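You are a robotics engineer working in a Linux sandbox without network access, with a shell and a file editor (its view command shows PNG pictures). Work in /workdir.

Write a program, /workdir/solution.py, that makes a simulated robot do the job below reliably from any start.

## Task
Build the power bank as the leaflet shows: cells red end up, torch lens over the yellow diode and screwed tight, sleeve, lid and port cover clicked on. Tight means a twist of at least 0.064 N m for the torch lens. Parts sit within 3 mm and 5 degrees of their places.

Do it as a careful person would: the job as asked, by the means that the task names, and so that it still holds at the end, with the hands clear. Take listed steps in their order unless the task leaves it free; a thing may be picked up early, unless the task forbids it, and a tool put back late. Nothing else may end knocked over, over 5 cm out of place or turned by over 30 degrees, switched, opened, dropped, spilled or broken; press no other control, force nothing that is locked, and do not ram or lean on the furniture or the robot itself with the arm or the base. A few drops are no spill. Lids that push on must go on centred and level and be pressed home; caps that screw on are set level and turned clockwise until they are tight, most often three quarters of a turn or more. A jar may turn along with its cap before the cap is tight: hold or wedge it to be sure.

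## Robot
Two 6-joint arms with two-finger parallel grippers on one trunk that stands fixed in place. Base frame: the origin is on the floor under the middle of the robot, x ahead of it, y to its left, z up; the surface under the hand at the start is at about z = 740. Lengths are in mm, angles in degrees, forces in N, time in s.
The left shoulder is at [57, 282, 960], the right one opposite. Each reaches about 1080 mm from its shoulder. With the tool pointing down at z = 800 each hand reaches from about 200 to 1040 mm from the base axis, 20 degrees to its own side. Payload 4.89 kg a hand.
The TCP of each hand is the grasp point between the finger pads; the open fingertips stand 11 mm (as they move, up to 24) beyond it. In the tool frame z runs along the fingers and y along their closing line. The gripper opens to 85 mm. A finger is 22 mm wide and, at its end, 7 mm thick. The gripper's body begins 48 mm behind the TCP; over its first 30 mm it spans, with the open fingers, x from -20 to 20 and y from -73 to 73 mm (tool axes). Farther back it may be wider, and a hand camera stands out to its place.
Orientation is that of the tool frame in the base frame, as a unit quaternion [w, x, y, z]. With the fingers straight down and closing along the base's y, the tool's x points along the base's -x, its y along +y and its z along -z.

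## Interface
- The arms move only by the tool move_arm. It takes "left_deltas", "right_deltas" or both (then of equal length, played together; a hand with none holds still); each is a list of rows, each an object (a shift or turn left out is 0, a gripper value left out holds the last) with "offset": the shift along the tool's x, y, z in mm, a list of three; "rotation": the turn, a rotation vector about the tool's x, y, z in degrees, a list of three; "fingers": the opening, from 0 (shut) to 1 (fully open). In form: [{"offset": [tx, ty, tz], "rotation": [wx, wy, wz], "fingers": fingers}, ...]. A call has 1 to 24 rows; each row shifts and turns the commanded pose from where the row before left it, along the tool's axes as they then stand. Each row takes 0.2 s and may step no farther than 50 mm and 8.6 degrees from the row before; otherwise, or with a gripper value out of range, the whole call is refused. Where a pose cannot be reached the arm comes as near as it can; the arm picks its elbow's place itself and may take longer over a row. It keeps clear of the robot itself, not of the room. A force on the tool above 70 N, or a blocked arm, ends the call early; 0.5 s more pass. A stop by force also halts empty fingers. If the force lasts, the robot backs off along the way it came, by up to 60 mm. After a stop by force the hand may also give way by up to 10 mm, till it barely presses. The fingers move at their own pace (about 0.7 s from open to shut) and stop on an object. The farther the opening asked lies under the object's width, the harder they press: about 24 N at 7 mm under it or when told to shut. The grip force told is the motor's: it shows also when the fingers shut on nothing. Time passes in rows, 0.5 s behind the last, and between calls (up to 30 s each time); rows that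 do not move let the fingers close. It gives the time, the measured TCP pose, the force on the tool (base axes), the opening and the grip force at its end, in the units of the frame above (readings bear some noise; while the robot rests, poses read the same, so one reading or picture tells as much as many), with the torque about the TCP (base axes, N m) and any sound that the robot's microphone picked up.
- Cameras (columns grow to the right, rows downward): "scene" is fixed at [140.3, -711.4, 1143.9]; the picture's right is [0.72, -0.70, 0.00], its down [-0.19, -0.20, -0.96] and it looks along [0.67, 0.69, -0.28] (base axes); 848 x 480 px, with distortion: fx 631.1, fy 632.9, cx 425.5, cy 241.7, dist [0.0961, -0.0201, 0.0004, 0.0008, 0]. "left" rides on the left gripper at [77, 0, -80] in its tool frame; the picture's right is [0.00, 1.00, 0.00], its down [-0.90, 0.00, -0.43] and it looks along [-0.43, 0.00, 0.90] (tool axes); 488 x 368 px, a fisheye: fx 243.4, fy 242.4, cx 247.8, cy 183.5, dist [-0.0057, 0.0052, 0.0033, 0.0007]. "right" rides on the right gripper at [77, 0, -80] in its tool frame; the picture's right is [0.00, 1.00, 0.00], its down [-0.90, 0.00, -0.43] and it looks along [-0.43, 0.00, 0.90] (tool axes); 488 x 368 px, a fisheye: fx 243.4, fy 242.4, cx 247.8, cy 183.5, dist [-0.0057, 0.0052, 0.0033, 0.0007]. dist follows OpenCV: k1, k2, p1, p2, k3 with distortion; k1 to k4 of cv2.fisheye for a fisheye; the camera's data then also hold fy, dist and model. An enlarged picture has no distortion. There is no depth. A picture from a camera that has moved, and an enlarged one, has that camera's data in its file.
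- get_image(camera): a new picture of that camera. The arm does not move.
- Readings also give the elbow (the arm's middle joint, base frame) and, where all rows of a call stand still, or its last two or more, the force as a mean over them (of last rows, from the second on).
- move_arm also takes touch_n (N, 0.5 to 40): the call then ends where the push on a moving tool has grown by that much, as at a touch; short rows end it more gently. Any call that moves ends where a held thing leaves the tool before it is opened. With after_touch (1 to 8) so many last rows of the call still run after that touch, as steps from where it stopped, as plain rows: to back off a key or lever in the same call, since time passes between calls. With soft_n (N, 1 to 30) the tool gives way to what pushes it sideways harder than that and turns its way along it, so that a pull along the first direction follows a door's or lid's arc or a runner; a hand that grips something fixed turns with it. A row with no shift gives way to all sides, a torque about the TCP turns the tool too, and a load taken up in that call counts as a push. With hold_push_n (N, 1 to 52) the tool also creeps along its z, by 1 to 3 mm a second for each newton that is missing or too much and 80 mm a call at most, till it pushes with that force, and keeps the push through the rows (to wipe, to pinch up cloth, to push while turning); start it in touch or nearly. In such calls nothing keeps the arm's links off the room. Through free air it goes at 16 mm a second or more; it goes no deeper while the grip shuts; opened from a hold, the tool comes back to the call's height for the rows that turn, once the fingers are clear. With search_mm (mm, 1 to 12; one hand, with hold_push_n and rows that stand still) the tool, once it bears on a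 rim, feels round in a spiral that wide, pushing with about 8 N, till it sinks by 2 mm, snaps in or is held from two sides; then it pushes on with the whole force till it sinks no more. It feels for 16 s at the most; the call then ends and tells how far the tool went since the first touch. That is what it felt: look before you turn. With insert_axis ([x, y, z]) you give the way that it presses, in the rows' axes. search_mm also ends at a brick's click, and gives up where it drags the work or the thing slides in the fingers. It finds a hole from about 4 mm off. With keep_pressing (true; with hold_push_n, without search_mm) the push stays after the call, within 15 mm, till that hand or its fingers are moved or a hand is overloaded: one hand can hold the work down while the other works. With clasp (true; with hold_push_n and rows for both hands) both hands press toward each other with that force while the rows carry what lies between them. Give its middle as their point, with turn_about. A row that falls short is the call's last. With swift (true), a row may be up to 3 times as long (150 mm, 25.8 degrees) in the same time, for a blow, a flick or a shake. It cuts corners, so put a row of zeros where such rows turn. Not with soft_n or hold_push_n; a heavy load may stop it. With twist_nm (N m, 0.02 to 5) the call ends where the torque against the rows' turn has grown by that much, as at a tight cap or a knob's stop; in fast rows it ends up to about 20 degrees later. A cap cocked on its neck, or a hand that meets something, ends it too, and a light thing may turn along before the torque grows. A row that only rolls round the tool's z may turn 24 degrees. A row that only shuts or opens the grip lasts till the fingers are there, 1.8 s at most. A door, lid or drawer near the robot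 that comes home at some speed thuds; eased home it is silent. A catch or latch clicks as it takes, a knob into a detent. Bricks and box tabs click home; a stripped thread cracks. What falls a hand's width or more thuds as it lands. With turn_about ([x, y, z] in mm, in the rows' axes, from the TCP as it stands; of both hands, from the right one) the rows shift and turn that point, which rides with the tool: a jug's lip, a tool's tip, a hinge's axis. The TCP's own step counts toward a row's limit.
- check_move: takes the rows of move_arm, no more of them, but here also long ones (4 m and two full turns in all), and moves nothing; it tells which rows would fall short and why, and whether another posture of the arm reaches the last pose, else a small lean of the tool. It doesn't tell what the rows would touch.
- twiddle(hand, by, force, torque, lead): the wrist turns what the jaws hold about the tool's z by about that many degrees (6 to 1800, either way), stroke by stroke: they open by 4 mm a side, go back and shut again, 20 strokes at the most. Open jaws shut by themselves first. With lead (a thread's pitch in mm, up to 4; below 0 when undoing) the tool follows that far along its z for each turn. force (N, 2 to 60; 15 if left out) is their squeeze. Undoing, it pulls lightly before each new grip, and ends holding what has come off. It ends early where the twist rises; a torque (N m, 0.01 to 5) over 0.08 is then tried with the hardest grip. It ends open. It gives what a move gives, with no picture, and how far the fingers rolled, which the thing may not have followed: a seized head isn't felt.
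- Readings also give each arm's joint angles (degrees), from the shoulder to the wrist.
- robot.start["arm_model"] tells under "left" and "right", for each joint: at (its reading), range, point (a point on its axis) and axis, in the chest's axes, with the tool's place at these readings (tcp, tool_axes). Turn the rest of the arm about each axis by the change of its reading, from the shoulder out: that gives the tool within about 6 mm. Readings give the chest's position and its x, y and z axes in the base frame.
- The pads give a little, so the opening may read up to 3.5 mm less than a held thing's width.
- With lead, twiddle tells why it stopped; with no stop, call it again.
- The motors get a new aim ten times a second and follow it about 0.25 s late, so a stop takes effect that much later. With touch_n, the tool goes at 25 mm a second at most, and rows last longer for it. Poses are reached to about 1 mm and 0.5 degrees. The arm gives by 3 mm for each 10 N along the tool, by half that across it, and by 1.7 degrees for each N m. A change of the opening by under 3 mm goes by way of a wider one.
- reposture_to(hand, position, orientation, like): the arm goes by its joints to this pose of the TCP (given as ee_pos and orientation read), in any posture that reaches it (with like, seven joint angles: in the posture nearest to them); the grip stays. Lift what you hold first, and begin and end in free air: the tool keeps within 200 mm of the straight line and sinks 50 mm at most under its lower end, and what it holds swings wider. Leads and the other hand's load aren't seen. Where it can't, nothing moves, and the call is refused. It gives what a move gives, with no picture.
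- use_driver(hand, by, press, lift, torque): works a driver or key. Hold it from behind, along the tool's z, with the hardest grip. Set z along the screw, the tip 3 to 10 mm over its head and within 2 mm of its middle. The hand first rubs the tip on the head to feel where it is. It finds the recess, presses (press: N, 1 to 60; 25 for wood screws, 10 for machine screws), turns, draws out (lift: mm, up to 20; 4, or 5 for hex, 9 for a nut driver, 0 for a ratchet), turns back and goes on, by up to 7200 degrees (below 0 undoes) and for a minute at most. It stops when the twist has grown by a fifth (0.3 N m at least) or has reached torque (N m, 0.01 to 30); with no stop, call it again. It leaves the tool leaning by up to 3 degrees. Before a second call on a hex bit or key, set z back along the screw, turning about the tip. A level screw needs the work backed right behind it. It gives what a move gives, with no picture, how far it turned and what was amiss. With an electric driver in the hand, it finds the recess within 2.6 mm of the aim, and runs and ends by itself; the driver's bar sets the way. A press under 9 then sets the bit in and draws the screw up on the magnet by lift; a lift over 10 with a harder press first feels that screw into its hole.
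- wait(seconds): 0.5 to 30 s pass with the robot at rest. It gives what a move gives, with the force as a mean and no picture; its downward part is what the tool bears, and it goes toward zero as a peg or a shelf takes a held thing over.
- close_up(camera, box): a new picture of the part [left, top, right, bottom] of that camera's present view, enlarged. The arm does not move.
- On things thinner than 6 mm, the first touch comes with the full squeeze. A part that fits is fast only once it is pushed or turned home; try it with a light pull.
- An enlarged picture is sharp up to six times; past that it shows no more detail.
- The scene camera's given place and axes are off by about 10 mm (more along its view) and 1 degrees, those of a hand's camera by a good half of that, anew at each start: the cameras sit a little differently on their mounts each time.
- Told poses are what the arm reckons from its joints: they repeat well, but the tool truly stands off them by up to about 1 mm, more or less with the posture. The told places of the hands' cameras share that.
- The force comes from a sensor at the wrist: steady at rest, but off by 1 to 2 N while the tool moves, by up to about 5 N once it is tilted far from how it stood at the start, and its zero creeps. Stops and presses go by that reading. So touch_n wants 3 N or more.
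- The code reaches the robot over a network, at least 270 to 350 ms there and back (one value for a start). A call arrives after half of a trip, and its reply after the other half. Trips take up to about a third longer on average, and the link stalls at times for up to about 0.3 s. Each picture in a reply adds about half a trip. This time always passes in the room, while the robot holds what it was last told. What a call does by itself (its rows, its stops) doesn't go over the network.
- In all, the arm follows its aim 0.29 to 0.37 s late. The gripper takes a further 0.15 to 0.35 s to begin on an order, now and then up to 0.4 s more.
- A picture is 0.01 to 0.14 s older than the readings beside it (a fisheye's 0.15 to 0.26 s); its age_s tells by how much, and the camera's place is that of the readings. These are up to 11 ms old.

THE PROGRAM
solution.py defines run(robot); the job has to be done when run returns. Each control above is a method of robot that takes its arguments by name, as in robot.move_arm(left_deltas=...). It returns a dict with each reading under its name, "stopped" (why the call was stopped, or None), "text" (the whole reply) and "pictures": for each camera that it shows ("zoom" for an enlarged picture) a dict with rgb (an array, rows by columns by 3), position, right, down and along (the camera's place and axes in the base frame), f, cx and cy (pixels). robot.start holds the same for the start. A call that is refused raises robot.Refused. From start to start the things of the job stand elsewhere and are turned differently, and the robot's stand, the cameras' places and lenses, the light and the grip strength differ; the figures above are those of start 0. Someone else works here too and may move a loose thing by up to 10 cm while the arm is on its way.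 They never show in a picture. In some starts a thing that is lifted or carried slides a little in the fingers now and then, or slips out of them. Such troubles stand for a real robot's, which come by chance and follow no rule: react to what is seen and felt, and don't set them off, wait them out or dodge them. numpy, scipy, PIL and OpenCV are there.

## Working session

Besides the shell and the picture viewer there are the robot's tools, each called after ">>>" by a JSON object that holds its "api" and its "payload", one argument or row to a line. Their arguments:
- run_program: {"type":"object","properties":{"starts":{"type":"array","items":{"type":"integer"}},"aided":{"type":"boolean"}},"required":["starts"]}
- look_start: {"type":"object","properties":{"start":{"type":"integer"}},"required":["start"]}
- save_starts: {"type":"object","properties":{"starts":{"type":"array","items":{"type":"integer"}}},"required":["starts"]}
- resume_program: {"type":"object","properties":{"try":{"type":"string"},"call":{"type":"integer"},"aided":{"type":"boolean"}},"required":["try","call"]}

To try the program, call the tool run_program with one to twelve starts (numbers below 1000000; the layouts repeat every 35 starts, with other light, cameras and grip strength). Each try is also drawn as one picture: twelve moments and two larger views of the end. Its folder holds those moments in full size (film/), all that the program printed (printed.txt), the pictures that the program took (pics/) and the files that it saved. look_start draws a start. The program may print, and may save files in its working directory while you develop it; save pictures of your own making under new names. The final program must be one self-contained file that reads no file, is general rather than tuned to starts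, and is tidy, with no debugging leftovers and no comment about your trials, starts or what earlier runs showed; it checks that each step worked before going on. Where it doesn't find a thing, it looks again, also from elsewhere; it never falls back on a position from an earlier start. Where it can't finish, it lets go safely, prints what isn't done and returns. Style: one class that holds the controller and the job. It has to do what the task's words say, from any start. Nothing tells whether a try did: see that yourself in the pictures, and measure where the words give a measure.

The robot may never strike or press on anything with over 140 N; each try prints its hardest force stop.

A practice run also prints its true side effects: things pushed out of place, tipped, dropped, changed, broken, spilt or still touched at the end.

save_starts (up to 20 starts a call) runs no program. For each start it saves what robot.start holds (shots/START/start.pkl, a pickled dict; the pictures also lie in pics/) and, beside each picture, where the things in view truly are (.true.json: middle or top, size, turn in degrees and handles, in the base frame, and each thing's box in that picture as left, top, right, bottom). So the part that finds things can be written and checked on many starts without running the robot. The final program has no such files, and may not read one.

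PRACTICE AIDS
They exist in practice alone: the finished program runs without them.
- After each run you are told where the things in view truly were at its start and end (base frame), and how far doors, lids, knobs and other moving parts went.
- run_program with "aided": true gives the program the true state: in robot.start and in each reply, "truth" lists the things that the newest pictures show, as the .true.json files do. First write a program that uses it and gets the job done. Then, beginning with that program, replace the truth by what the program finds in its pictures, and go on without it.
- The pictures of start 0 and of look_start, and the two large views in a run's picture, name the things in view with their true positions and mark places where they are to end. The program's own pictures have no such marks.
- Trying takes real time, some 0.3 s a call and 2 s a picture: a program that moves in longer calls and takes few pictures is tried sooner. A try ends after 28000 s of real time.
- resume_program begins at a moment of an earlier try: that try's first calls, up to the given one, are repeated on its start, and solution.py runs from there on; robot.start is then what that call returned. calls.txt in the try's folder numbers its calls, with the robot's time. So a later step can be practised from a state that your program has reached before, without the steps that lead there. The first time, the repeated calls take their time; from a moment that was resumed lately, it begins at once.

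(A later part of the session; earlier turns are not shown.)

>>> {"api": "run_program", "payload": {
  "starts": [50,51,52,53,54,55,56,57,58,59,60,61],
  "aided": true
}}

```text
start 50: the program ran to its end; ended at 421 s after 160 calls; force stops 0; side effects: none; picture: runs/055_start50/film.png
truly, at the start (base frame, mm): minus plate middle [810.0, -300.0, 757.0], turned -90.0 degrees; deep cell holder middle [804.0, -452.0, 763.0], turned -81.0 degrees; battery cell middle [804.0, 201.0, 780.0], turned -62.0 degrees; battery cell middle [795.0, 113.0, 780.0], turned -43.0 degrees; battery cell middle [795.0, 71.0, 780.0], turned 4.0 degrees; battery cell middle [795.0, 29.0, 780.0], turned 51.0 degrees; battery cell middle [795.0, -13.0, 780.0], turned 98.0 degrees; battery cell middle [855.0, 155.0, 780.0], turned 145.0 degrees; battery cell middle [855.0, 113.0, 780.0], turned -168.0 degrees; battery cell middle [855.0, 71.0, 780.0], turned -121.0 degrees; battery cell middle [855.0, 29.0, 780.0], turned -74.0 degrees; battery cell middle [855.0, -13.0, 780.0], turned -27.0 degrees; shallow cell holder middle [695.0, -240.0, 750.0], turned 88.0 degrees; plus plate middle [892.0, -440.0, 757.0], turned -90.0 degrees; circuit board middle [975.0, -300.0, 760.0], turned -90.0 degrees; case sleeve middle [965.0, 140.0, 785.0], turned -90.0 degrees
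truly, at the end (base frame, mm): minus plate middle [914.0, -145.0, 753.0], turned -90.0 degrees; deep cell holder middle [915.0, -146.0, 769.0], turned -90.0 degrees; battery cell middle [830.0, 188.0, 780.0], turned -65.0 degrees; battery cell middle [829.0, 68.0, 780.0], turned -55.0 degrees; battery cell middle [915.0, -74.0, 762.0], turned 75.0 degrees; battery cell middle [795.0, 29.0, 780.0], turned 59.0 degrees; battery cell middle [855.0, -14.0, 780.0], turned 100.0 degrees; battery cell middle [931.0, -12.0, 757.0], turned 179.0 degrees; battery cell middle [897.0, 73.0, 757.0], turned -161.0 degrees; battery cell middle [947.0, -62.0, 757.0], turned 79.0 degrees; battery cell middle [907.0, -24.0, 757.0], turned -1.0 degrees; battery cell middle [903.0, -124.0, 786.0], turned -57.0 degrees; shallow cell holder middle [695.0, -240.0, 750.0], turned 88.0 degrees; plus plate middle [892.0, -440.0, 757.0], turned -90.0 degrees; circuit board middle [975.0, -300.0, 760.0], turned -90.0 degrees; case sleeve middle [965.0, 140.0, 785.0], turned -90.0 degrees
calls 149 pics 30 real s 796 cpu 60

start 51: the program ran to its end; ended at 353 s after 109 calls; force stops 0; side effects: none; picture: runs/055_start51/film.png
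truly, at the start (base frame, mm): minus plate middle [810.0, -250.0, 757.0], turned -90.0 degrees; deep cell holder middle [745.0, -114.0, 762.0], turned -28.0 degrees; battery cell middle [795.0, 205.0, 780.0], turned -90.0 degrees; battery cell middle [795.0, 163.0, 780.0], turned -43.0 degrees; battery cell middle [795.0, 121.0, 780.0], turned 4.0 degrees; battery cell middle [795.0, 79.0, 780.0], turned 51.0 degrees; battery cell middle [795.0, 37.0, 780.0], turned 98.0 degrees; battery cell middle [855.0, 205.0, 780.0], turned 145.0 degrees; battery cell middle [855.0, 163.0, 780.0], turned -168.0 degrees; battery cell middle [855.0, 121.0, 780.0], turned -121.0 degrees; battery cell middle [855.0, 79.0, 780.0], turned -74.0 degrees; battery cell middle [855.0, 37.0, 780.0], turned -27.0 degrees; shallow cell holder middle [700.0, -226.0, 754.0], turned -37.0 degrees; plus plate middle [892.0, -390.0, 757.0], turned -90.0 degrees; circuit board middle [975.0, -250.0, 760.0], turned -90.0 degrees; case sleeve middle [965.0, 190.0, 785.0], turned -90.0 degrees
truly, at the end (base frame, mm): minus plate middle [909.0, -96.0, 756.0], turned -88.0 degrees; deep cell holder middle [745.0, -114.0, 762.0], turned -28.0 degrees; battery cell middle [795.0, 205.0, 780.0], turned -90.0 degrees; battery cell middle [795.0, 163.0, 780.0], turned -43.0 degrees; battery cell middle [795.0, 121.0, 780.0], turned 4.0 degrees; battery cell middle [795.0, 79.0, 780.0], turned 51.0 degrees; battery cell middle [615.0, -95.0, 772.0], turned 83.0 degrees; battery cell middle [855.0, 205.0, 780.0], turned 145.0 degrees; battery cell middle [855.0, 163.0, 780.0], turned -168.0 degrees; battery cell middle [855.0, 121.0, 780.0], turned -121.0 degrees; battery cell middle [855.0, 79.0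, 780.0], turned -74.0 degrees; battery cell middle [615.0, 35.0, 772.0], turned -17.0 degrees; shallow cell holder middle [700.0, -226.0, 754.0], turned -37.0 degrees; plus plate middle [892.0, -390.0, 757.0], turned -90.0 degrees; circuit board middle [679.0, -355.0, 744.0], turned -180.0 degrees; case sleeve middle [965.0, 190.0, 785.0], turned -90.0 degrees
Trying again: the minus plate was not seen in the fingers.
Trying again: the minus plate left the fingers.
Traceback (most recent call last):
  File "/workdir/dev/wrap.py", line 107, in main
    mode=open('/workdir/dev/mode.py').read(); env=dict(globals(),b=b,spy=spy); exec(mode,env)
                                                                               ~~~~^^^^^^^^^^
  File "<string>", line 5, in <module>
  File "/workdir/dev/wrap.py", line 83, in carry_out
    s.save(); s.say(f'===== STEP {s.steps_done} {step.name} at call {s.robot.n} real {time.time()-s.robot.t0:.0f}'); super().carry_out(step)
                                                                                                                     ~~~~~~~~~~~~~~~~~^^^^^^
  File "/workdir/dev/core.py", line 1530, in carry_out
    if self.attempt(step):
       ~~~~~~~~~~~~^^^^^^
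  File "/workdir/dev/wrap.py", line 86, in attempt
    try: return super().attempt(step)
                ~~~~~~~~~~~~~~~^^^^^^
  File "/workdir/dev/core.py", line 1515, in attempt
    self.rearrange(on_stack or loose, places[0])
    ~~~~~~~~~~~~~~^^^^^^^^^^^^^^^^^^^^^^^^^^^^^^
  File "/workdir/dev/core.py", line 1496, in rearrange
    raise RuntimeError(f"the {parts[0].kind.name} cannot be gripped where it lies")
RuntimeError: the minus plate cannot be gripped where it lies
calls 109 pics 36 real s 705 cpu 94

start 52: the program ran to its end; ended at 431 s after 162 calls; force stops 0; side effects: none; picture: runs/055_start52/film.png
truly, at the start (base frame, mm): minus plate middle [760.0, -200.0, 757.0], turned -90.0 degrees; deep cell holder middle [825.0, -195.0, 763.0], turned -86.0 degrees; battery cell middle [755.0, 297.0, 780.0], turned -66.0 degrees; battery cell middle [745.0, 213.0, 780.0], turned -43.0 degrees; battery cell middle [745.0, 171.0, 780.0], turned 4.0 degrees; battery cell middle [745.0, 129.0, 780.0], turned 51.0 degrees; battery cell middle [745.0, 87.0, 780.0], turned 98.0 degrees; battery cell middle [805.0, 255.0, 780.0], turned 145.0 degrees; battery cell middle [805.0, 213.0, 780.0], turned -168.0 degrees; battery cell middle [805.0, 171.0, 780.0], turned -121.0 degrees; battery cell middle [805.0, 129.0, 780.0], turned -74.0 degrees; battery cell middle [805.0, 87.0, 780.0], turned -27.0 degrees; shallow cell holder middle [694.0, -59.0, 756.0], turned 34.0 degrees; plus plate middle [842.0, -340.0, 757.0], turned -90.0 degrees; circuit board middle [925.0, -200.0, 760.0], turned -90.0 degrees; case sleeve middle [915.0, 240.0, 785.0], turned -90.0 degrees
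truly, at the end (base frame, mm): minus plate middle [865.0, -45.0, 753.0], turned -90.0 degrees; deep cell holder middle [865.0, -45.0, 769.0], turned -90.0 degrees; battery cell middle [817.0, 23.0, 757.0], turned -38.0 degrees; battery cell middle [751.0, 195.0, 798.0], turned -37.0 degrees; battery cell middle [756.0, 103.0, 775.0], turned -91.0 degrees; battery cell middle [746.0, 129.0, 780.0], turned 82.0 degrees; battery cell middle [806.0, -77.0, 757.0], turned -89.0 degrees; battery cell middle [835.0, 136.0, 780.0], turned 140.0 degrees; battery cell middle [867.0, 181.0, 757.0], turned -16.0 degrees; battery cell middle [778.0, -27.0, 757.0], turned 101.0 degrees; battery cell middle [812.0, 119.0, 775.0], turned -177.0 degrees; battery cell middle [787.0, 53.0, 757.0], turned -91.0 degrees; shallow cell holder middle [691.0, -61.0, 756.0], turned 33.0 degrees; plus plate middle [842.0, -340.0, 757.0], turned -90.0 degrees; circuit board middle [925.0, -200.0, 760.0], turned -90.0 degrees; case sleeve middle [915.0, 240.0, 785.0], turned -90.0 degrees
calls 151 pics 30 real s 758 cpu 58

start 53: the program ran to its end; ended at 471 s after 166 calls; force stops 0; side effects: none; picture: runs/055_start53/film.png
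truly, at the start (base frame, mm): minus plate middle [760.0, -200.0, 757.0], turned -90.0 degrees; deep cell holder middle [623.0, -313.0, 755.0], turned 87.0 degrees; battery cell middle [745.0, 255.0, 780.0], turned -90.0 degrees; battery cell middle [745.0, 213.0, 780.0], turned -43.0 degrees; battery cell middle [745.0, 171.0, 780.0], turned 4.0 degrees; battery cell middle [745.0, 129.0, 780.0], turned 51.0 degrees; battery cell middle [745.0, 87.0, 780.0], turned 98.0 degrees; battery cell middle [805.0, 255.0, 780.0], turned 145.0 degrees; battery cell middle [805.0, 213.0, 780.0], turned -168.0 degrees; battery cell middle [805.0, 171.0, 780.0], turned -121.0 degrees; battery cell middle [805.0, 129.0, 780.0], turned -74.0 degrees; battery cell middle [852.0, 62.0, 780.0], turned -119.0 degrees; shallow cell holder middle [710.0, 5.0, 758.0], turned 49.0 degrees; plus plate middle [842.0, -340.0, 757.0], turned -90.0 degrees; circuit board middle [925.0, -200.0, 760.0], turned -90.0 degrees; case sleeve middle [915.0, 240.0, 785.0], turned -90.0 degrees
truly, at the end (base frame, mm): minus plate middle [866.0, -45.0, 753.0], turned -90.0 degrees; deep cell holder middle [866.0, -46.0, 769.0], turned 90.0 degrees; battery cell middle [854.0, -27.0, 793.0], turned 179.0 degrees; battery cell middle [827.0, 57.0, 768.0], turned -26.0 degrees; battery cell middle [797.0, -80.0, 757.0], turned 105.0 degrees; battery cell middle [796.0, 28.0, 780.0], turned 52.0 degrees; battery cell middle [726.0, -62.0, 757.0], turned 12.0 degrees; battery cell middle [863.0, 25.0, 784.0], turned 86.0 degrees; battery cell middle [838.0, 28.0, 761.0], turned 59.0 degrees; battery cell middle [868.0, 73.0, 764.0], turned -145.0 degrees; battery cell middle [864.0, 39.0, 769.0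], turned -94.0 degrees; battery cell middle [906.0, 33.0, 757.0], turned -105.0 degrees; shallow cell holder middle [708.0, 6.0, 758.0], turned 49.0 degrees; plus plate middle [842.0, -340.0, 757.0], turned -90.0 degrees; circuit board middle [925.0, -200.0, 760.0], turned -90.0 degrees; case sleeve middle [915.0, 240.0, 785.0], turned -90.0 degrees
calls 155 pics 30 real s 794 cpu 58

start 54: the program ran to its end; ended at 459 s after 183 calls; force stops 0; side effects: none; picture: runs/055_start54/film.png
truly, at the start (base frame, mm): minus plate middle [760.0, -300.0, 757.0], turned -90.0 degrees; deep cell holder middle [760.0, -440.0, 763.0], turned -90.0 degrees; battery cell middle [745.0, 155.0, 780.0], turned -90.0 degrees; battery cell middle [745.0, 113.0, 780.0], turned -43.0 degrees; battery cell middle [745.0, 71.0, 780.0], turned 4.0 degrees; battery cell middle [745.0, 29.0, 780.0], turned 51.0 degrees; battery cell middle [745.0, -13.0, 780.0], turned 98.0 degrees; battery cell middle [805.0, 155.0, 780.0], turned 145.0 degrees; battery cell middle [805.0, 113.0, 780.0], turned -168.0 degrees; battery cell middle [805.0, 71.0, 780.0], turned -121.0 degrees; battery cell middle [805.0, 29.0, 780.0], turned -74.0 degrees; battery cell middle [805.0, -13.0, 780.0], turned -27.0 degrees; shallow cell holder middle [661.0, -253.0, 754.0], turned 59.0 degrees; plus plate middle [842.0, -440.0, 757.0], turned -90.0 degrees; circuit board middle [925.0, -300.0, 760.0], turned -90.0 degrees; case sleeve middle [915.0, 140.0, 785.0], turned -90.0 degrees
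truly, at the end (base frame, mm): minus plate middle [865.0, -145.0, 753.0], turned -90.0 degrees; deep cell holder middle [866.0, -145.0, 769.0], turned -90.0 degrees; battery cell middle [807.0, 103.0, 798.0], turned -95.0 degrees; battery cell middle [773.0, 114.0, 780.0], turned -39.0 degrees; battery cell middle [832.0, 64.0, 780.0], turned 11.0 degrees; battery cell middle [782.0, 29.0, 775.0], turned 91.0 degrees; battery cell middle [824.0, -45.0, 757.0], turned 155.0 degrees; battery cell middle [778.0, 168.0, 757.0], turned -13.0 degrees; battery cell middle [851.0, 91.0, 780.0], turned -171.0 degrees; battery cell middle [850.0, -32.0, 757.0], turned 156.0 degrees; battery cell middle [883.0, -34.0, 757.0], turned 2.0 degrees; battery cell middle [770.0, -12.0, 757.0], turned 0.0 degrees; shallow cell holder middle [661.0, -253.0, 754.0], turned 59.0 degrees; plus plate middle [842.0, -440.0, 757.0], turned -90.0 degrees; circuit board middle [925.0, -300.0, 760.0], turned -90.0 degrees; case sleeve middle [915.0, 140.0, 785.0], turned -90.0 degrees
calls 172 pics 40 real s 807 cpu 69

start 55: the program ran to its end; ended at 446 s after 166 calls; force stops 0; side effects: none; picture: runs/055_start55/film.png
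truly, at the start (base frame, mm): minus plate middle [760.0, -150.0, 757.0], turned -90.0 degrees; deep cell holder middle [777.0, 1.0, 763.0], turned -81.0 degrees; battery cell middle [745.0, 305.0, 780.0], turned -90.0 degrees; battery cell middle [745.0, 263.0, 780.0], turned -43.0 degrees; battery cell middle [745.0, 221.0, 780.0], turned 4.0 degrees; battery cell middle [745.0, 179.0, 780.0], turned 51.0 degrees; battery cell middle [745.0, 137.0, 780.0], turned 98.0 degrees; battery cell middle [805.0, 305.0, 780.0], turned 145.0 degrees; battery cell middle [805.0, 263.0, 780.0], turned -168.0 degrees; battery cell middle [805.0, 221.0, 780.0], turned -121.0 degrees; battery cell middle [805.0, 179.0, 780.0], turned -74.0 degrees; battery cell middle [805.0, 137.0, 780.0], turned -27.0 degrees; shallow cell holder middle [842.0, -150.0, 758.0], turned -90.0 degrees; plus plate middle [842.0, -290.0, 757.0], turned -90.0 degrees; circuit board middle [925.0, -150.0, 760.0], turned -90.0 degrees; case sleeve middle [915.0, 290.0, 785.0], turned -90.0 degrees
truly, at the end (base frame, mm): minus plate middle [865.0, 5.0, 753.0], turned -90.0 degrees; deep cell holder middle [864.0, 5.0, 769.0], turned -90.0 degrees; battery cell middle [797.0, 159.0, 798.0], turned -103.0 degrees; battery cell middle [774.0, 165.0, 757.0], turned 0.0 degrees; battery cell middle [808.0, 69.0, 757.0], turned -51.0 degrees; battery cell middle [989.0, 25.0, 756.0], turned 1.0 degrees; battery cell middle [872.0, 96.0, 757.0], turned 169.0 degrees; battery cell middle [816.0, 236.0, 798.0], turned 136.0 degrees; battery cell middle [878.0, 242.0, 757.0], turned -165.0 degrees; battery cell middle [844.0, 119.0, 780.0], turned -94.0 degrees; battery cell middle [853.0, 186.0, 757.0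], turned -61.0 degrees; battery cell middle [1005.0, 25.0, 749.0], turned -1.0 degrees; shallow cell holder middle [842.0, -150.0, 758.0], turned -90.0 degrees; plus plate middle [842.0, -290.0, 757.0], turned -90.0 degrees; circuit board middle [925.0, -150.0, 760.0], turned -90.0 degrees; case sleeve middle [916.0, 291.0, 785.0], turned -89.0 degrees
calls 155 pics 30 real s 803 cpu 60

start 56: the program ran to its end; ended at 412 s after 160 calls; force stops 0; side effects: none; picture: runs/055_start56/film.png
truly, at the start (base frame, mm): minus plate middle [760.0, -200.0, 757.0], turned -90.0 degrees; deep cell holder middle [692.0, -68.0, 762.0], turned -5.0 degrees; battery cell middle [745.0, 255.0, 780.0], turned -90.0 degrees; battery cell middle [745.0, 213.0, 780.0], turned -43.0 degrees; battery cell middle [745.0, 171.0, 780.0], turned 4.0 degrees; battery cell middle [745.0, 129.0, 780.0], turned 51.0 degrees; battery cell middle [745.0, 87.0, 780.0], turned 98.0 degrees; battery cell middle [805.0, 255.0, 780.0], turned 145.0 degrees; battery cell middle [805.0, 213.0, 780.0], turned -168.0 degrees; battery cell middle [805.0, 171.0, 780.0], turned -121.0 degrees; battery cell middle [805.0, 129.0, 780.0], turned -74.0 degrees; battery cell middle [805.0, 87.0, 780.0], turned -27.0 degrees; shallow cell holder middle [842.0, -200.0, 758.0], turned -90.0 degrees; plus plate middle [842.0, -340.0, 757.0], turned -90.0 degrees; circuit board middle [925.0, -200.0, 760.0], turned -90.0 degrees; case sleeve middle [915.0, 240.0, 785.0], turned -90.0 degrees
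truly, at the end (base frame, mm): minus plate middle [865.0, -45.0, 753.0], turned -90.0 degrees; deep cell holder middle [866.0, -45.0, 769.0], turned 90.0 degrees; battery cell middle [754.0, 9.0, 757.0], turned 131.0 degrees; battery cell middle [682.0, 179.0, 753.0], turned 76.0 degrees; battery cell middle [778.0, 115.0, 757.0], turned -2.0 degrees; battery cell middle [780.0, -31.0, 757.0], turned 10.0 degrees; battery cell middle [673.0, 135.0, 749.0], turned 165.0 degrees; battery cell middle [838.0, 90.0, 769.0], turned 27.0 degrees; battery cell middle [874.0, 124.0, 766.0], turned -146.0 degrees; battery cell middle [871.0, -6.0, 793.0], turned -118.0 degrees; battery cell middle [831.0, 34.0, 780.0], turned -106.0 degrees; battery cell middle [882.0, 78.0, 757.0], turned 1.0 degrees; shallow cell holder middle [842.0, -200.0, 758.0], turned -90.0 degrees; plus plate middle [842.0, -340.0, 757.0], turned -90.0 degrees; circuit board middle [925.0, -200.0, 760.0], turned -90.0 degrees; case sleeve middle [915.0, 240.0, 785.0], turned -90.0 degrees
calls 149 pics 30 real s 727 cpu 58

start 57: the program ran to its end; ended at 467 s after 172 calls; force stops 0; side effects: none; picture: runs/055_start57/film.png
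truly, at the start (base frame, mm): minus plate middle [760.0, -150.0, 757.0], turned -90.0 degrees; deep cell holder middle [1023.0, -288.0, 759.0], turned 119.0 degrees; battery cell middle [745.0, 305.0, 780.0], turned -90.0 degrees; battery cell middle [745.0, 263.0, 780.0], turned -43.0 degrees; battery cell middle [745.0, 221.0, 780.0], turned 4.0 degrees; battery cell middle [745.0, 179.0, 780.0], turned 51.0 degrees; battery cell middle [745.0, 137.0, 780.0], turned 98.0 degrees; battery cell middle [805.0, 305.0, 780.0], turned 145.0 degrees; battery cell middle [805.0, 263.0, 780.0], turned -168.0 degrees; battery cell middle [805.0, 221.0, 780.0], turned -121.0 degrees; battery cell middle [805.0, 179.0, 780.0], turned -74.0 degrees; battery cell middle [838.0, 117.0, 780.0], turned -141.0 degrees; shallow cell holder middle [744.0, 44.0, 758.0], turned -35.0 degrees; plus plate middle [842.0, -290.0, 757.0], turned -90.0 degrees; circuit board middle [925.0, -150.0, 760.0], turned -90.0 degrees; case sleeve middle [915.0, 290.0, 785.0], turned -90.0 degrees
truly, at the end (base frame, mm): minus plate middle [865.0, 5.0, 753.0], turned -90.0 degrees; deep cell holder middle [865.0, 5.0, 769.0], turned -90.0 degrees; battery cell middle [794.0, 239.0, 775.0], turned -90.0 degrees; battery cell middle [857.0, 83.0, 760.0], turned 134.0 degrees; battery cell middle [870.0, 21.0, 793.0], turned -57.0 degrees; battery cell middle [842.0, 97.0, 757.0], turned -69.0 degrees; battery cell middle [851.0, -78.0, 780.0], turned -80.0 degrees; battery cell middle [823.0, 194.0, 798.0], turned 145.0 degrees; battery cell middle [852.0, 216.0, 757.0], turned -55.0 degrees; battery cell middle [848.0, 119.0, 780.0], turned -113.0 degrees; battery cell middle [778.0, 81.0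, 757.0], turned 64.0 degrees; battery cell middle [794.0, 52.0, 757.0], turned -105.0 degrees; shallow cell holder middle [740.0, 39.0, 758.0], turned -38.0 degrees; plus plate middle [842.0, -290.0, 757.0], turned -90.0 degrees; circuit board middle [925.0, -150.0, 760.0], turned -90.0 degrees; case sleeve middle [915.0, 290.0, 785.0], turned -90.0 degrees
calls 161 pics 31 real s 772 cpu 60

start 58: the program ran to its end; ended at 452 s after 167 calls; force stops 0; side effects: none; picture: runs/055_start58/film.png
truly, at the start (base frame, mm): minus plate middle [760.0, -150.0, 757.0], turned -90.0 degrees; deep cell holder middle [726.0, -307.0, 763.0], turned -28.0 degrees; battery cell middle [745.0, 305.0, 780.0], turned -90.0 degrees; battery cell middle [745.0, 263.0, 780.0], turned -43.0 degrees; battery cell middle [745.0, 221.0, 780.0], turned 4.0 degrees; battery cell middle [745.0, 179.0, 780.0], turned 51.0 degrees; battery cell middle [745.0, 137.0, 780.0], turned 98.0 degrees; battery cell middle [805.0, 305.0, 780.0], turned 145.0 degrees; battery cell middle [805.0, 263.0, 780.0], turned -168.0 degrees; battery cell middle [805.0, 221.0, 780.0], turned -121.0 degrees; battery cell middle [805.0, 179.0, 780.0], turned -74.0 degrees; battery cell middle [805.0, 137.0, 780.0], turned -27.0 degrees; shallow cell holder middle [678.0, 68.0, 755.0], turned -176.0 degrees; plus plate middle [842.0, -290.0, 757.0], turned -90.0 degrees; circuit board middle [925.0, -150.0, 760.0], turned -90.0 degrees; case sleeve middle [915.0, 290.0, 785.0], turned -90.0 degrees
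truly, at the end (base frame, mm): minus plate middle [865.0, 5.0, 753.0], turned -90.0 degrees; deep cell holder middle [865.0, 4.0, 769.0], turned 90.0 degrees; battery cell middle [765.0, 99.0, 757.0], turned 90.0 degrees; battery cell middle [777.0, 263.0, 780.0], turned -41.0 degrees; battery cell middle [885.0, 21.0, 793.0], turned -170.0 degrees; battery cell middle [854.0, -23.0, 793.0], turned 92.0 degrees; battery cell middle [496.0, -277.0, 749.0], turned 45.0 degrees; battery cell middle [864.0, 239.0, 770.0], turned 104.0 degrees; battery cell middle [873.0, 99.0, 761.0], turned -174.0 degrees; battery cell middle [872.0, 222.0, 757.0], turned -101.0 degrees; battery cell middle [830.0, 95.0, 757.0], turned 113.0 degrees; battery cell middle [784.0, -90.0, 757.0], turned -90.0 degrees; shallow cell holder middle [678.0, 68.0, 755.0], turned -176.0 degrees; plus plate middle [842.0, -290.0, 757.0], turned -90.0 degrees; circuit board middle [925.0, -150.0, 760.0], turned -90.0 degrees; case sleeve middle [915.0, 291.0, 785.0], turned -90.0 degrees
calls 156 pics 30 real s 787 cpu 57

start 59: the program ran to its end; ended at 492 s after 172 calls; force stops 0; side effects: none; picture: runs/055_start59/film.png
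truly, at the start (base frame, mm): minus plate middle [760.0, -200.0, 757.0], turned -90.0 degrees; deep cell holder middle [680.0, -318.0, 761.0], turned 20.0 degrees; battery cell middle [760.0, 310.0, 780.0], turned -104.0 degrees; battery cell middle [745.0, 213.0, 780.0], turned -43.0 degrees; battery cell middle [745.0, 171.0, 780.0], turned 4.0 degrees; battery cell middle [745.0, 129.0, 780.0], turned 51.0 degrees; battery cell middle [745.0, 87.0, 780.0], turned 98.0 degrees; battery cell middle [805.0, 255.0, 780.0], turned 145.0 degrees; battery cell middle [805.0, 213.0, 780.0], turned -168.0 degrees; battery cell middle [805.0, 171.0, 780.0], turned -121.0 degrees; battery cell middle [805.0, 129.0, 780.0], turned -74.0 degrees; battery cell middle [972.0, 61.0, 780.0], turned -19.0 degrees; shallow cell holder middle [763.0, 2.0, 758.0], turned -117.0 degrees; plus plate middle [842.0, -340.0, 757.0], turned -90.0 degrees; circuit board middle [925.0, -200.0, 760.0], turned -90.0 degrees; case sleeve middle [915.0, 240.0, 785.0], turned -90.0 degrees
truly, at the end (base frame, mm): minus plate middle [866.0, -45.0, 753.0], turned -90.0 degrees; deep cell holder middle [866.0, -45.0, 769.0], turned 90.0 degrees; battery cell middle [843.0, 102.0, 757.0], turned -154.0 degrees; battery cell middle [855.0, -2.0, 786.0], turned -66.0 degrees; battery cell middle [829.0, 6.0, 767.0], turned 4.0 degrees; battery cell middle [794.0, -16.0, 764.0], turned 80.0 degrees; battery cell middle [775.0, 85.0, 763.0], turned -153.0 degrees; battery cell middle [812.0, 227.0, 798.0], turned 145.0 degrees; battery cell middle [840.0, 60.0, 757.0], turned 19.0 degrees; battery cell middle [811.0, 106.0, 775.0], turned -179.0 degrees; battery cell middle [876.0, 121.0,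 767.0], turned -8.0 degrees; battery cell middle [924.0, -71.0, 757.0], turned 53.0 degrees; shallow cell holder middle [763.0, 2.0, 758.0], turned -117.0 degrees; plus plate middle [842.0, -340.0, 757.0], turned -90.0 degrees; circuit board middle [925.0, -200.0, 760.0], turned -90.0 degrees; case sleeve middle [915.0, 240.0, 785.0], turned -90.0 degrees
calls 161 pics 30 real s 842 cpu 60

start 60: the program ran to its end; ended at 408 s after 159 calls; force stops 0; side effects: none; picture: runs/055_start60/film.png
truly, at the start (base frame, mm): minus plate middle [760.0, -300.0, 757.0], turned -90.0 degrees; deep cell holder middle [760.0, -440.0, 763.0], turned -90.0 degrees; battery cell middle [745.0, 155.0, 780.0], turned -90.0 degrees; battery cell middle [745.0, 113.0, 780.0], turned -43.0 degrees; battery cell middle [745.0, 71.0, 780.0], turned 4.0 degrees; battery cell middle [745.0, 29.0, 780.0], turned 51.0 degrees; battery cell middle [745.0, -13.0, 780.0], turned 98.0 degrees; battery cell middle [805.0, 155.0, 780.0], turned 145.0 degrees; battery cell middle [805.0, 113.0, 780.0], turned -168.0 degrees; battery cell middle [805.0, 71.0, 780.0], turned -121.0 degrees; battery cell middle [805.0, 29.0, 780.0], turned -74.0 degrees; battery cell middle [862.0, -39.0, 780.0], turned 23.0 degrees; shallow cell holder middle [615.0, -350.0, 750.0], turned 126.0 degrees; plus plate middle [842.0, -440.0, 757.0], turned -90.0 degrees; circuit board middle [925.0, -300.0, 760.0], turned -90.0 degrees; case sleeve middle [915.0, 140.0, 785.0], turned -90.0 degrees
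truly, at the end (base frame, mm): minus plate middle [866.0, -145.0, 753.0], turned -90.0 degrees; deep cell holder middle [865.0, -145.0, 769.0], turned -90.0 degrees; battery cell middle [831.0, 51.0, 766.0], turned 75.0 degrees; battery cell middle [882.0, 69.0, 757.0], turned -176.0 degrees; battery cell middle [751.0, -14.0, 775.0], turned -94.0 degrees; battery cell middle [811.0, -89.0, 780.0], turned 55.0 degrees; battery cell middle [777.0, 29.0, 757.0], turned 180.0 degrees; battery cell middle [856.0, 48.0, 757.0], turned -144.0 degrees; battery cell middle [833.0, -18.0, 780.0], turned 178.0 degrees; battery cell middle [773.0, 90.0, 765.0], turned 173.0 degrees; battery cell middle [796.0, -126.0, 757.0], turned -94.0 degrees; battery cell middle [862.0, -39.0, 780.0], turned 38.0 degrees; shallow cell holder middle [615.0, -350.0, 750.0], turned 126.0 degrees; plus plate middle [842.0, -440.0, 757.0], turned -90.0 degrees; circuit board middle [925.0, -300.0, 760.0], turned -90.0 degrees; case sleeve middle [920.0, 140.0, 785.0], turned -85.0 degrees
calls 148 pics 30 real s 710 cpu 58

start 61: the program ran to its end; ended at 549 s after 182 calls; force stops 0; side effects: none; picture: runs/055_start61/film.png
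truly, at the start (base frame, mm): minus plate middle [760.0, -200.0, 757.0], turned -90.0 degrees; deep cell holder middle [616.0, -215.0, 755.0], turned 116.0 degrees; battery cell middle [745.0, 255.0, 780.0], turned -90.0 degrees; battery cell middle [745.0, 213.0, 780.0], turned -43.0 degrees; battery cell middle [745.0, 171.0, 780.0], turned 4.0 degrees; battery cell middle [745.0, 129.0, 780.0], turned 51.0 degrees; battery cell middle [745.0, 87.0, 780.0], turned 98.0 degrees; battery cell middle [805.0, 255.0, 780.0], turned 145.0 degrees; battery cell middle [805.0, 213.0, 780.0], turned -168.0 degrees; battery cell middle [805.0, 171.0, 780.0], turned -121.0 degrees; battery cell middle [805.0, 129.0, 780.0], turned -74.0 degrees; battery cell middle [805.0, 87.0, 780.0], turned -27.0 degrees; shallow cell holder middle [702.0, -65.0, 757.0], turned 65.0 degrees; plus plate middle [842.0, -340.0, 757.0], turned -90.0 degrees; circuit board middle [925.0, -200.0, 760.0], turned -90.0 degrees; case sleeve middle [915.0, 240.0, 785.0], turned -90.0 degrees
truly, at the end (base frame, mm): minus plate middle [865.0, -46.0, 753.0], turned -90.0 degrees; deep cell holder middle [864.0, -46.0, 769.0], turned 90.0 degrees; battery cell middle [738.0, 168.0, 775.0], turned -78.0 degrees; battery cell middle [899.0, 31.0, 757.0], turned -114.0 degrees; battery cell middle [983.0, -50.0, 757.0], turned -130.0 degrees; battery cell middle [730.0, 24.0, 757.0], turned 148.0 degrees; battery cell middle [773.0, 52.0, 780.0], turned 103.0 degrees; battery cell middle [780.0, 204.0, 757.0], turned -180.0 degrees; battery cell middle [851.0, 162.0, 757.0], turned -32.0 degrees; battery cell middle [859.0, 100.0, 780.0], turned -124.0 degrees; battery cell middle [831.0,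 57.0, 757.0], turned 174.0 degrees; battery cell middle [849.0, -128.0, 780.0], turned 60.0 degrees; shallow cell holder middle [701.0, -65.0, 757.0], turned 66.0 degrees; plus plate middle [842.0, -340.0, 757.0], turned -90.0 degrees; circuit board middle [925.0, -200.0, 760.0], turned -90.0 degrees; case sleeve middle [915.0, 240.0, 785.0], turned -90.0 degrees
Trying again: the deep holder was not caught.
calls 171 pics 37 real s 875 cpu 112
```

```bash
cd /workdir; cat > dev/drops.py <<'E'
import numpy as np,collections
D=collections.defaultdict(list)
for l in open('/workdir/tmp/drops.txt'):
    p,w,n,g=[x.strip() for x in l.split('|')]; w=np.array(eval(w)); n=np.array(eval(n)).reshape(-1,3)
    if not len(n) and not g: continue
    d=999 if g else max(np.linalg.norm((n-w)[:,:2],axis=1)) if len(n)==1 else min(np.linalg.norm((n-w)[:,:2],axis=1))
    D[p].append((d,g or n[:,0].min()<-160,len(n) and n[:,2].max()))
for p,v in D.items(): print(p,len(v),'off mat',sum(bool(x[1]) for x in v),sorted(int(x[0]) for x in v))
E
python dev/drops.py
```

```text
82 45 None 35 off mat 2 [0, 8, 8, 9, 9, 13, 16, 17, 17, 18, 20, 23, 23, 26, 29, 29, 37, 40, 43, 43, 45, 49, 49, 50, 56, 58, 67, 70, 71, 75, 77, 82, 110, 116, 227]
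25 15 -15 29 off mat 1 [1, 1, 2, 2, 3, 3, 4, 5, 6, 6, 6, 9, 9, 10, 29, 31, 32, 32, 33, 39, 41, 45, 46, 48, 49, 52, 64, 107, 110]
25 15 None 30 off mat 0 [1, 2, 3, 3, 3, 3, 4, 5, 8, 8, 25, 26, 27, 27, 29, 31, 31, 34, 34, 37, 51, 51, 61, 69, 73, 74, 93, 111, 124, 139]
25 8 None 20 off mat 0 [1, 2, 2, 2, 4, 5, 13, 22, 37, 38, 44, 47, 48, 49, 54, 65, 76, 117, 123, 152]
```

```bash
cd /workdir; sed -n '/STEP 0/,$p' runs/055_start51/log.txt | cut -c1-260 | head -90; python dev/tv.py 55/51 4 450 23-34
```

```text
    ===== STEP 0 minus plate at call 51 real 338
    attempt at call 51
    plan fit minus plate [ 810.37 -249.94  755.9 ] yaw 90.1 tilt 0.0 0.2s right cost 25.1 grasp [ 0.    0.   19.68] tilt 0 open 58.8 rolls 87 78
52 t150/362 l sight_stack>travel>travel n16 at [460.5, 399.7, 1020.2] F [0.8, 0.0, 0.5] Tz 0.0 w 85.2  
53 t155/367 r fit>sight_stack>travel n19 at [913.7, -95.2, 841.8] F [0.6, -0.1, 0.1] Tz 0.0 w 85.2  
54 pic#23 right fit>sight_stack>look
    measure jig [915.2  -95.04 748.02] yaw -89.9 tilt 0.2 d [0.52 0.03 0.02] [ 0.15 -0.07 -0.02] sc 1.00 
55 t159/372 r fit>pick>travel n10 at [810.6, -250.2, 849.7] F [0.3, 0.1, 0.2] Tz 0.0 w 59.2  
56 pic#24 right pick>glance>look
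    detect minus plate ['[ 809.95 -250.41  756.49] yaw 90.1 tilt 0.0 sc 1.00'] | mid [ 810.  -250.4  757.5] true [810.0, -250.0, 757.0] -90.0 0
57 t164/381 r fit>pick>lower n16 at [810.1, -250.6, 776.5] F [0.7, 0.1, 0.5] Tz 0.01 w 59.2  
    lowered True off [ 0.15 -0.19  0.33] [-0.08  0.08 -0.06] slack 157
58 t166/385 r fit>pick>grip n1 at [810.2, -250.6, 776.6] F [0.4, 0.1, 0.5] Tz 0.01 w 42.8  
59 t169/391 r fit>travel n12 at [911.9, -95.6, 852.0] F [0.4, -0.1, 0.5] Tz 0.0 w 41.2  
60 pic#25 right insert>measure_hold>look
    measure minus plate None  | mid [911.8 -95.6 833.3] true [909.0, -96.0, 756.0] -88.0 8
    TROUBLE the minus plate was not seen in the fingers
61 t171/396 r empty_hands>put_aside>travel n16 at [911.9, -95.7, 852.1] F [0.6, 0.1, 0.2] Tz 0.0 w 0.0 stopped in row 1 (right hand): the held thing left the tool; the commanded pose is now the measured one 
    SEARCH minus plate 3 [-54. -78.   0.]
62 t176/401 r overlook>visit>travel n15 at [807.0, -189.9, 973.3] F [0.4, 0.5, 0.3] Tz -0.01 w 85.2  
63 pic#26 right overlook>visit>look
    candidates ['[909. -96. 757.] tilt 8 sc 1.00', '[907. -76. 758.] tilt 8 sc 0.73']
64 t191/453 r inspect>visit>travel n18 at [916.4, -134.3, 892.6] F [0.3, 0.1, 0.2] Tz 0.0 w 85.2  
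65 pic#27 right inspect>visit>look
66 t195/459 r inspect>visit>travel n11 at [900.5, -92.2, 883.4] F [0.4, 0.2, -0.1] Tz 0.01 w 85.2  
67 pic#28 right inspect>visit>look
68 t198/465 r inspect>visit>travel n11 at [900.2, -99.3, 882.8] F [0.6, 0.2, 0.3] Tz 0.01 w 85.2  
69 pic#29 right inspect>visit>look
70 t202/471 r inspect>visit>travel n11 at [904.7, -105.2, 883.3] F [0.4, 0.3, 0.6] Tz -0.01 w 85.2  
71 pic#30 right inspect>visit>look
72 t206/477 r inspect>visit>travel n11 at [888.4, -63.4, 893.2] F [0.4, 0.0, 0.1] Tz 0.01 w 85.2  
73 pic#31 right inspect>visit>look
    INSPECT minus plate pics 27 from [908.59 -96.45 757.31] -> True [908.9  -96.31 755.88] yaw 92.1 tilt 7.9 sc 0.99 vis 1.00 (0, 50) [908.9  -96.31 755.88] yaw 92.1 tilt 7.9 | mid [909.  -96.3 756.9] true [909.0, -96.0, 756.0] -88.0 8 13s
    SEARCH END missing 0
    attempt at call 73
    plan aside0 minus plate [908.9  -96.31 755.88] yaw 92.1 tilt 7.9 1.3s None
    plan aside45 minus plate [908.9  -96.31 755.88] yaw 92.1 tilt 7.9 1.2s None
    plan aside90 minus plate [908.9  -96.31 755.88] yaw 92.1 tilt 7.9 0.6s None
    plan aside90 minus plate [908.9  -96.31 755.88] yaw 92.1 tilt 7.9 0.1s None
    plan aside0 lid [964.79  51.09 748.26] yaw -89.9 tilt 0.0 1.7s left cost 55.1 grasp [-8.37 -2.29 29.26] tilt 25 open 68 rolls -81 -21
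74 t229/516 r pick>travel>travel n20 at [459.6, -400.8, 1019.0] F [0.2, -0.2, 0.5] Tz 0.01 w 85.2  
75 t235/522 l rearrange>pick>travel n21 at [961.2, 58.7, 854.1] F [0.7, 1.0, 0.9] Tz -0.07 w 68.5  
76 pic#32 left pick>glance>look
    detect lid ['[964.89  50.6  748.61] yaw -90.0 tilt 0.0 sc 1.00'] 
77 t240/530 l rearrange>pick>lower n18 at [962.3, 59.2, 776.9] F [0.7, 0.9, 0.8] Tz -0.07 w 68.5  
    lowered True off [-0.3   0.24 -0.97] [0.07 0.1  0.12] slack 11
78 t243/534 l rearrange>pick>grip n1 at [961.9, 59.8, 777.3] F [0.8, 0.4, 0.6] Tz -0.08 w 52.4  
79 t247/542 l rearrange>put_aside>travel n17 at [672.2, 169.6, 858.6] F [1.1, 0.8, 0.1] Tz -0.1 w 52.4  
80 t252/548 l rearrange>put_aside>lower n17 at [672.8, 169.5, 778.9] F [0.9, 0.6, 0.4] Tz -0.08 w 52.4  
    lowered True off [ 0.21  0.14 -0.5 ] [-0.07 -0.12  0.21] slack 361
81 t254/551 l rearrange>put_aside>lower n13 at [672.9, 169.5, 772.1] F [1.0, 0.6, 1.1] Tz -0.09 w 52.4 TOUCH 
    lowered True off [ 0.31  0.14 10.7 ] [-0.05  0.01  0.17] slack 361
82 t256/553 l rearrange>put_aside>let_go n4 at [672.9, 169.3, 802.0] F [0.6, 1.1, 0.1] Tz -0.12 w 66.0  
    attempt at call 82
    plan aside0 minus plate [908.9  -96.31 755.88] yaw 92.1 tilt 7.9 1.3s None
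    plan aside45 minus plate [908.9  -96.31 755.88] yaw 92.1 tilt 7.9 1.3s None
    plan aside90 minus plate [908.9  -96.31 755.88] yaw 92.1 tilt 7.9 0.5s None
    plan aside90 minus plate [908.9  -96.31 755.88] yaw 92.1 tilt 7.9 0.1s None
    plan aside0 circuit board [ 975.42 -249.93  755.58] yaw -89.9 tilt 0.0 2.6s right cost 42.9 grasp [ 9.44 -0.   23.17] tilt 24 open 52 rolls 95 7
83 t266/570 l pick>travel>travel n15 at [460.8, 399.8, 1020.3] F [0.9, -0.2, 0.4] Tz -0.01 w 66.0  
84 t272/576 r rearrange>pick>travel n19 at [972.0, -258.1, 852.9] F [2.5, 1.4, 2.8] Tz 0.1 w 52.1  
85 pic#33 right pick>glance>look
    detect circuit board ['[ 974.78 -249.48  755.45] yaw -90.0 tilt 0.0 sc 0.94'] | mid [ 974.8 -249.5  756.3] true [975.0, -250.0, 760.0] -90.0 0
86 t276/584 r rearrange>pick>lower n16 at [974.6, -258.1, 779.2] F [2.4, 1.3, 2.6] Tz 0.1 w 52.1  
    lowered True off [-0.19  0.82  0.58] [-0.08 -0.08 -0.04] slack 9
87 t279/588 r rearrange>pick>grip n1 at [974.7, -258.2, 779.5] F [2.2, 1.6, 3.2] Tz 0.1 w 36.0  
88 t284/597 r rearrange>put_aside>travel n23 at [672.0, -355.4, 855.9] F [0.6, 1.7, 0.3] Tz -0.08 w 36.0  
89 t290/604 r rearrange>put_aside>lower n21 at [671.1, -355.2, 772.7] F [0.6, 1.4, 0.4] Tz -0.04 w 36.0  
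    lowered True off [ 0.04 -0.37 -0.47] [-0.27  0.1  -0.22] slack 409
90 t292/610 r rearrange>put_aside>lower n13 at [671.4, -354.5, 765.6] F [0.5, 1.5, 1.5] Tz -0.05 w 36.0 TOUCH 
    lowered True off [ 0.34  0.33 10.43] [-0.27  0.1  -0.22] slack 409
91 t294/614 r rearrange>put_aside>let_go n4 at [671.4, -354.7, 795.5] F [0.7, 1.4, 0.7] Tz -0.07 w 49.6  
    attempt at call 91
    plan aside0 minus plate [908.9  -96.31 755.88] yaw 92.1 tilt 7.9 1.0s None
    plan aside45 minus plate [908.9  -96.31 755.88] yaw 92.1 tilt 7.9 1.1s None
    plan aside90 minus plate [908.9  -96.31 755.88] yaw 92.1 tilt 7.9 0.6s None
    plan aside90 minus plate [908.9  -96.31 755.88] yaw 92.1 tilt 7.9 0.1s None
    plan aside0 cell [854.83  36.6  747.99] yaw 0.1 tilt 0.0 0.1s left cost 18.9 grasp [ 0.   0.  73.4] tilt 0 open 34 rolls -28 -7
92 t301/625 r pick>travel>travel n14 at [459.9, -399.6, 1019.5] F [0.7, 0.1, 0.4] Tz 0.01 w 49.6  
93 t307/630 l rearrange>pick>travel n20 at [855.4, 36.1, 851.5] F [0.5, 0.5, 0.1] Tz 0.01 w 34.1  
94 pic#34 left pick>glance>look
    detect cell ['[855.14  37.49 748.  ] yaw 0.1 tilt 0.0 sc 1.00'] | mid [855.1  37.5 780.5] true [855.0, 37.0, 780.0] -27.0 0
95 t310/637 l rearrange>pick>lower n9 at [855.3, 37.7, 820.7] F [0.2, 0.6, 0.4] Tz 0.0 w 34.1  
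    lowered True off [ 0.17  0.22 -0.7 ] [ 0.32 -0.13 -0.16] slack 38
96 t312/640 l rearrange>pick>grip n1 at [855.3, 37.7, 820.8] F [0.3, 0.8, 0.6] Tz 0.0 w 18.0  
97 t316/647 l rearrange>put_aside>travel n14 at [615.4, 35.9, 903.8] F [0.5, 0.5, -0.3] Tz 0.0 w 18.0  
98 t320/653 l rearrange>put_aside>lower n17 at [614.7, 35.2, 823.5] F [0.2, 0.5, 0.4] Tz 0.01 w 18.0  
    lowered True off [-0.31  0.1   0.1 ] [-0.14 -0.08  0.23] slack 245
99 t323/658 l rearrange>put_aside>lower n13 at [615.0, 35.1, 812.8] F [0.4, 0.3, 0.7] Tz 0.0 w 18.0 TOUCH 
    lowered True off [-0.01 -0.    7.4 ] [-0.14 -0.08  0.23] slack 248
```

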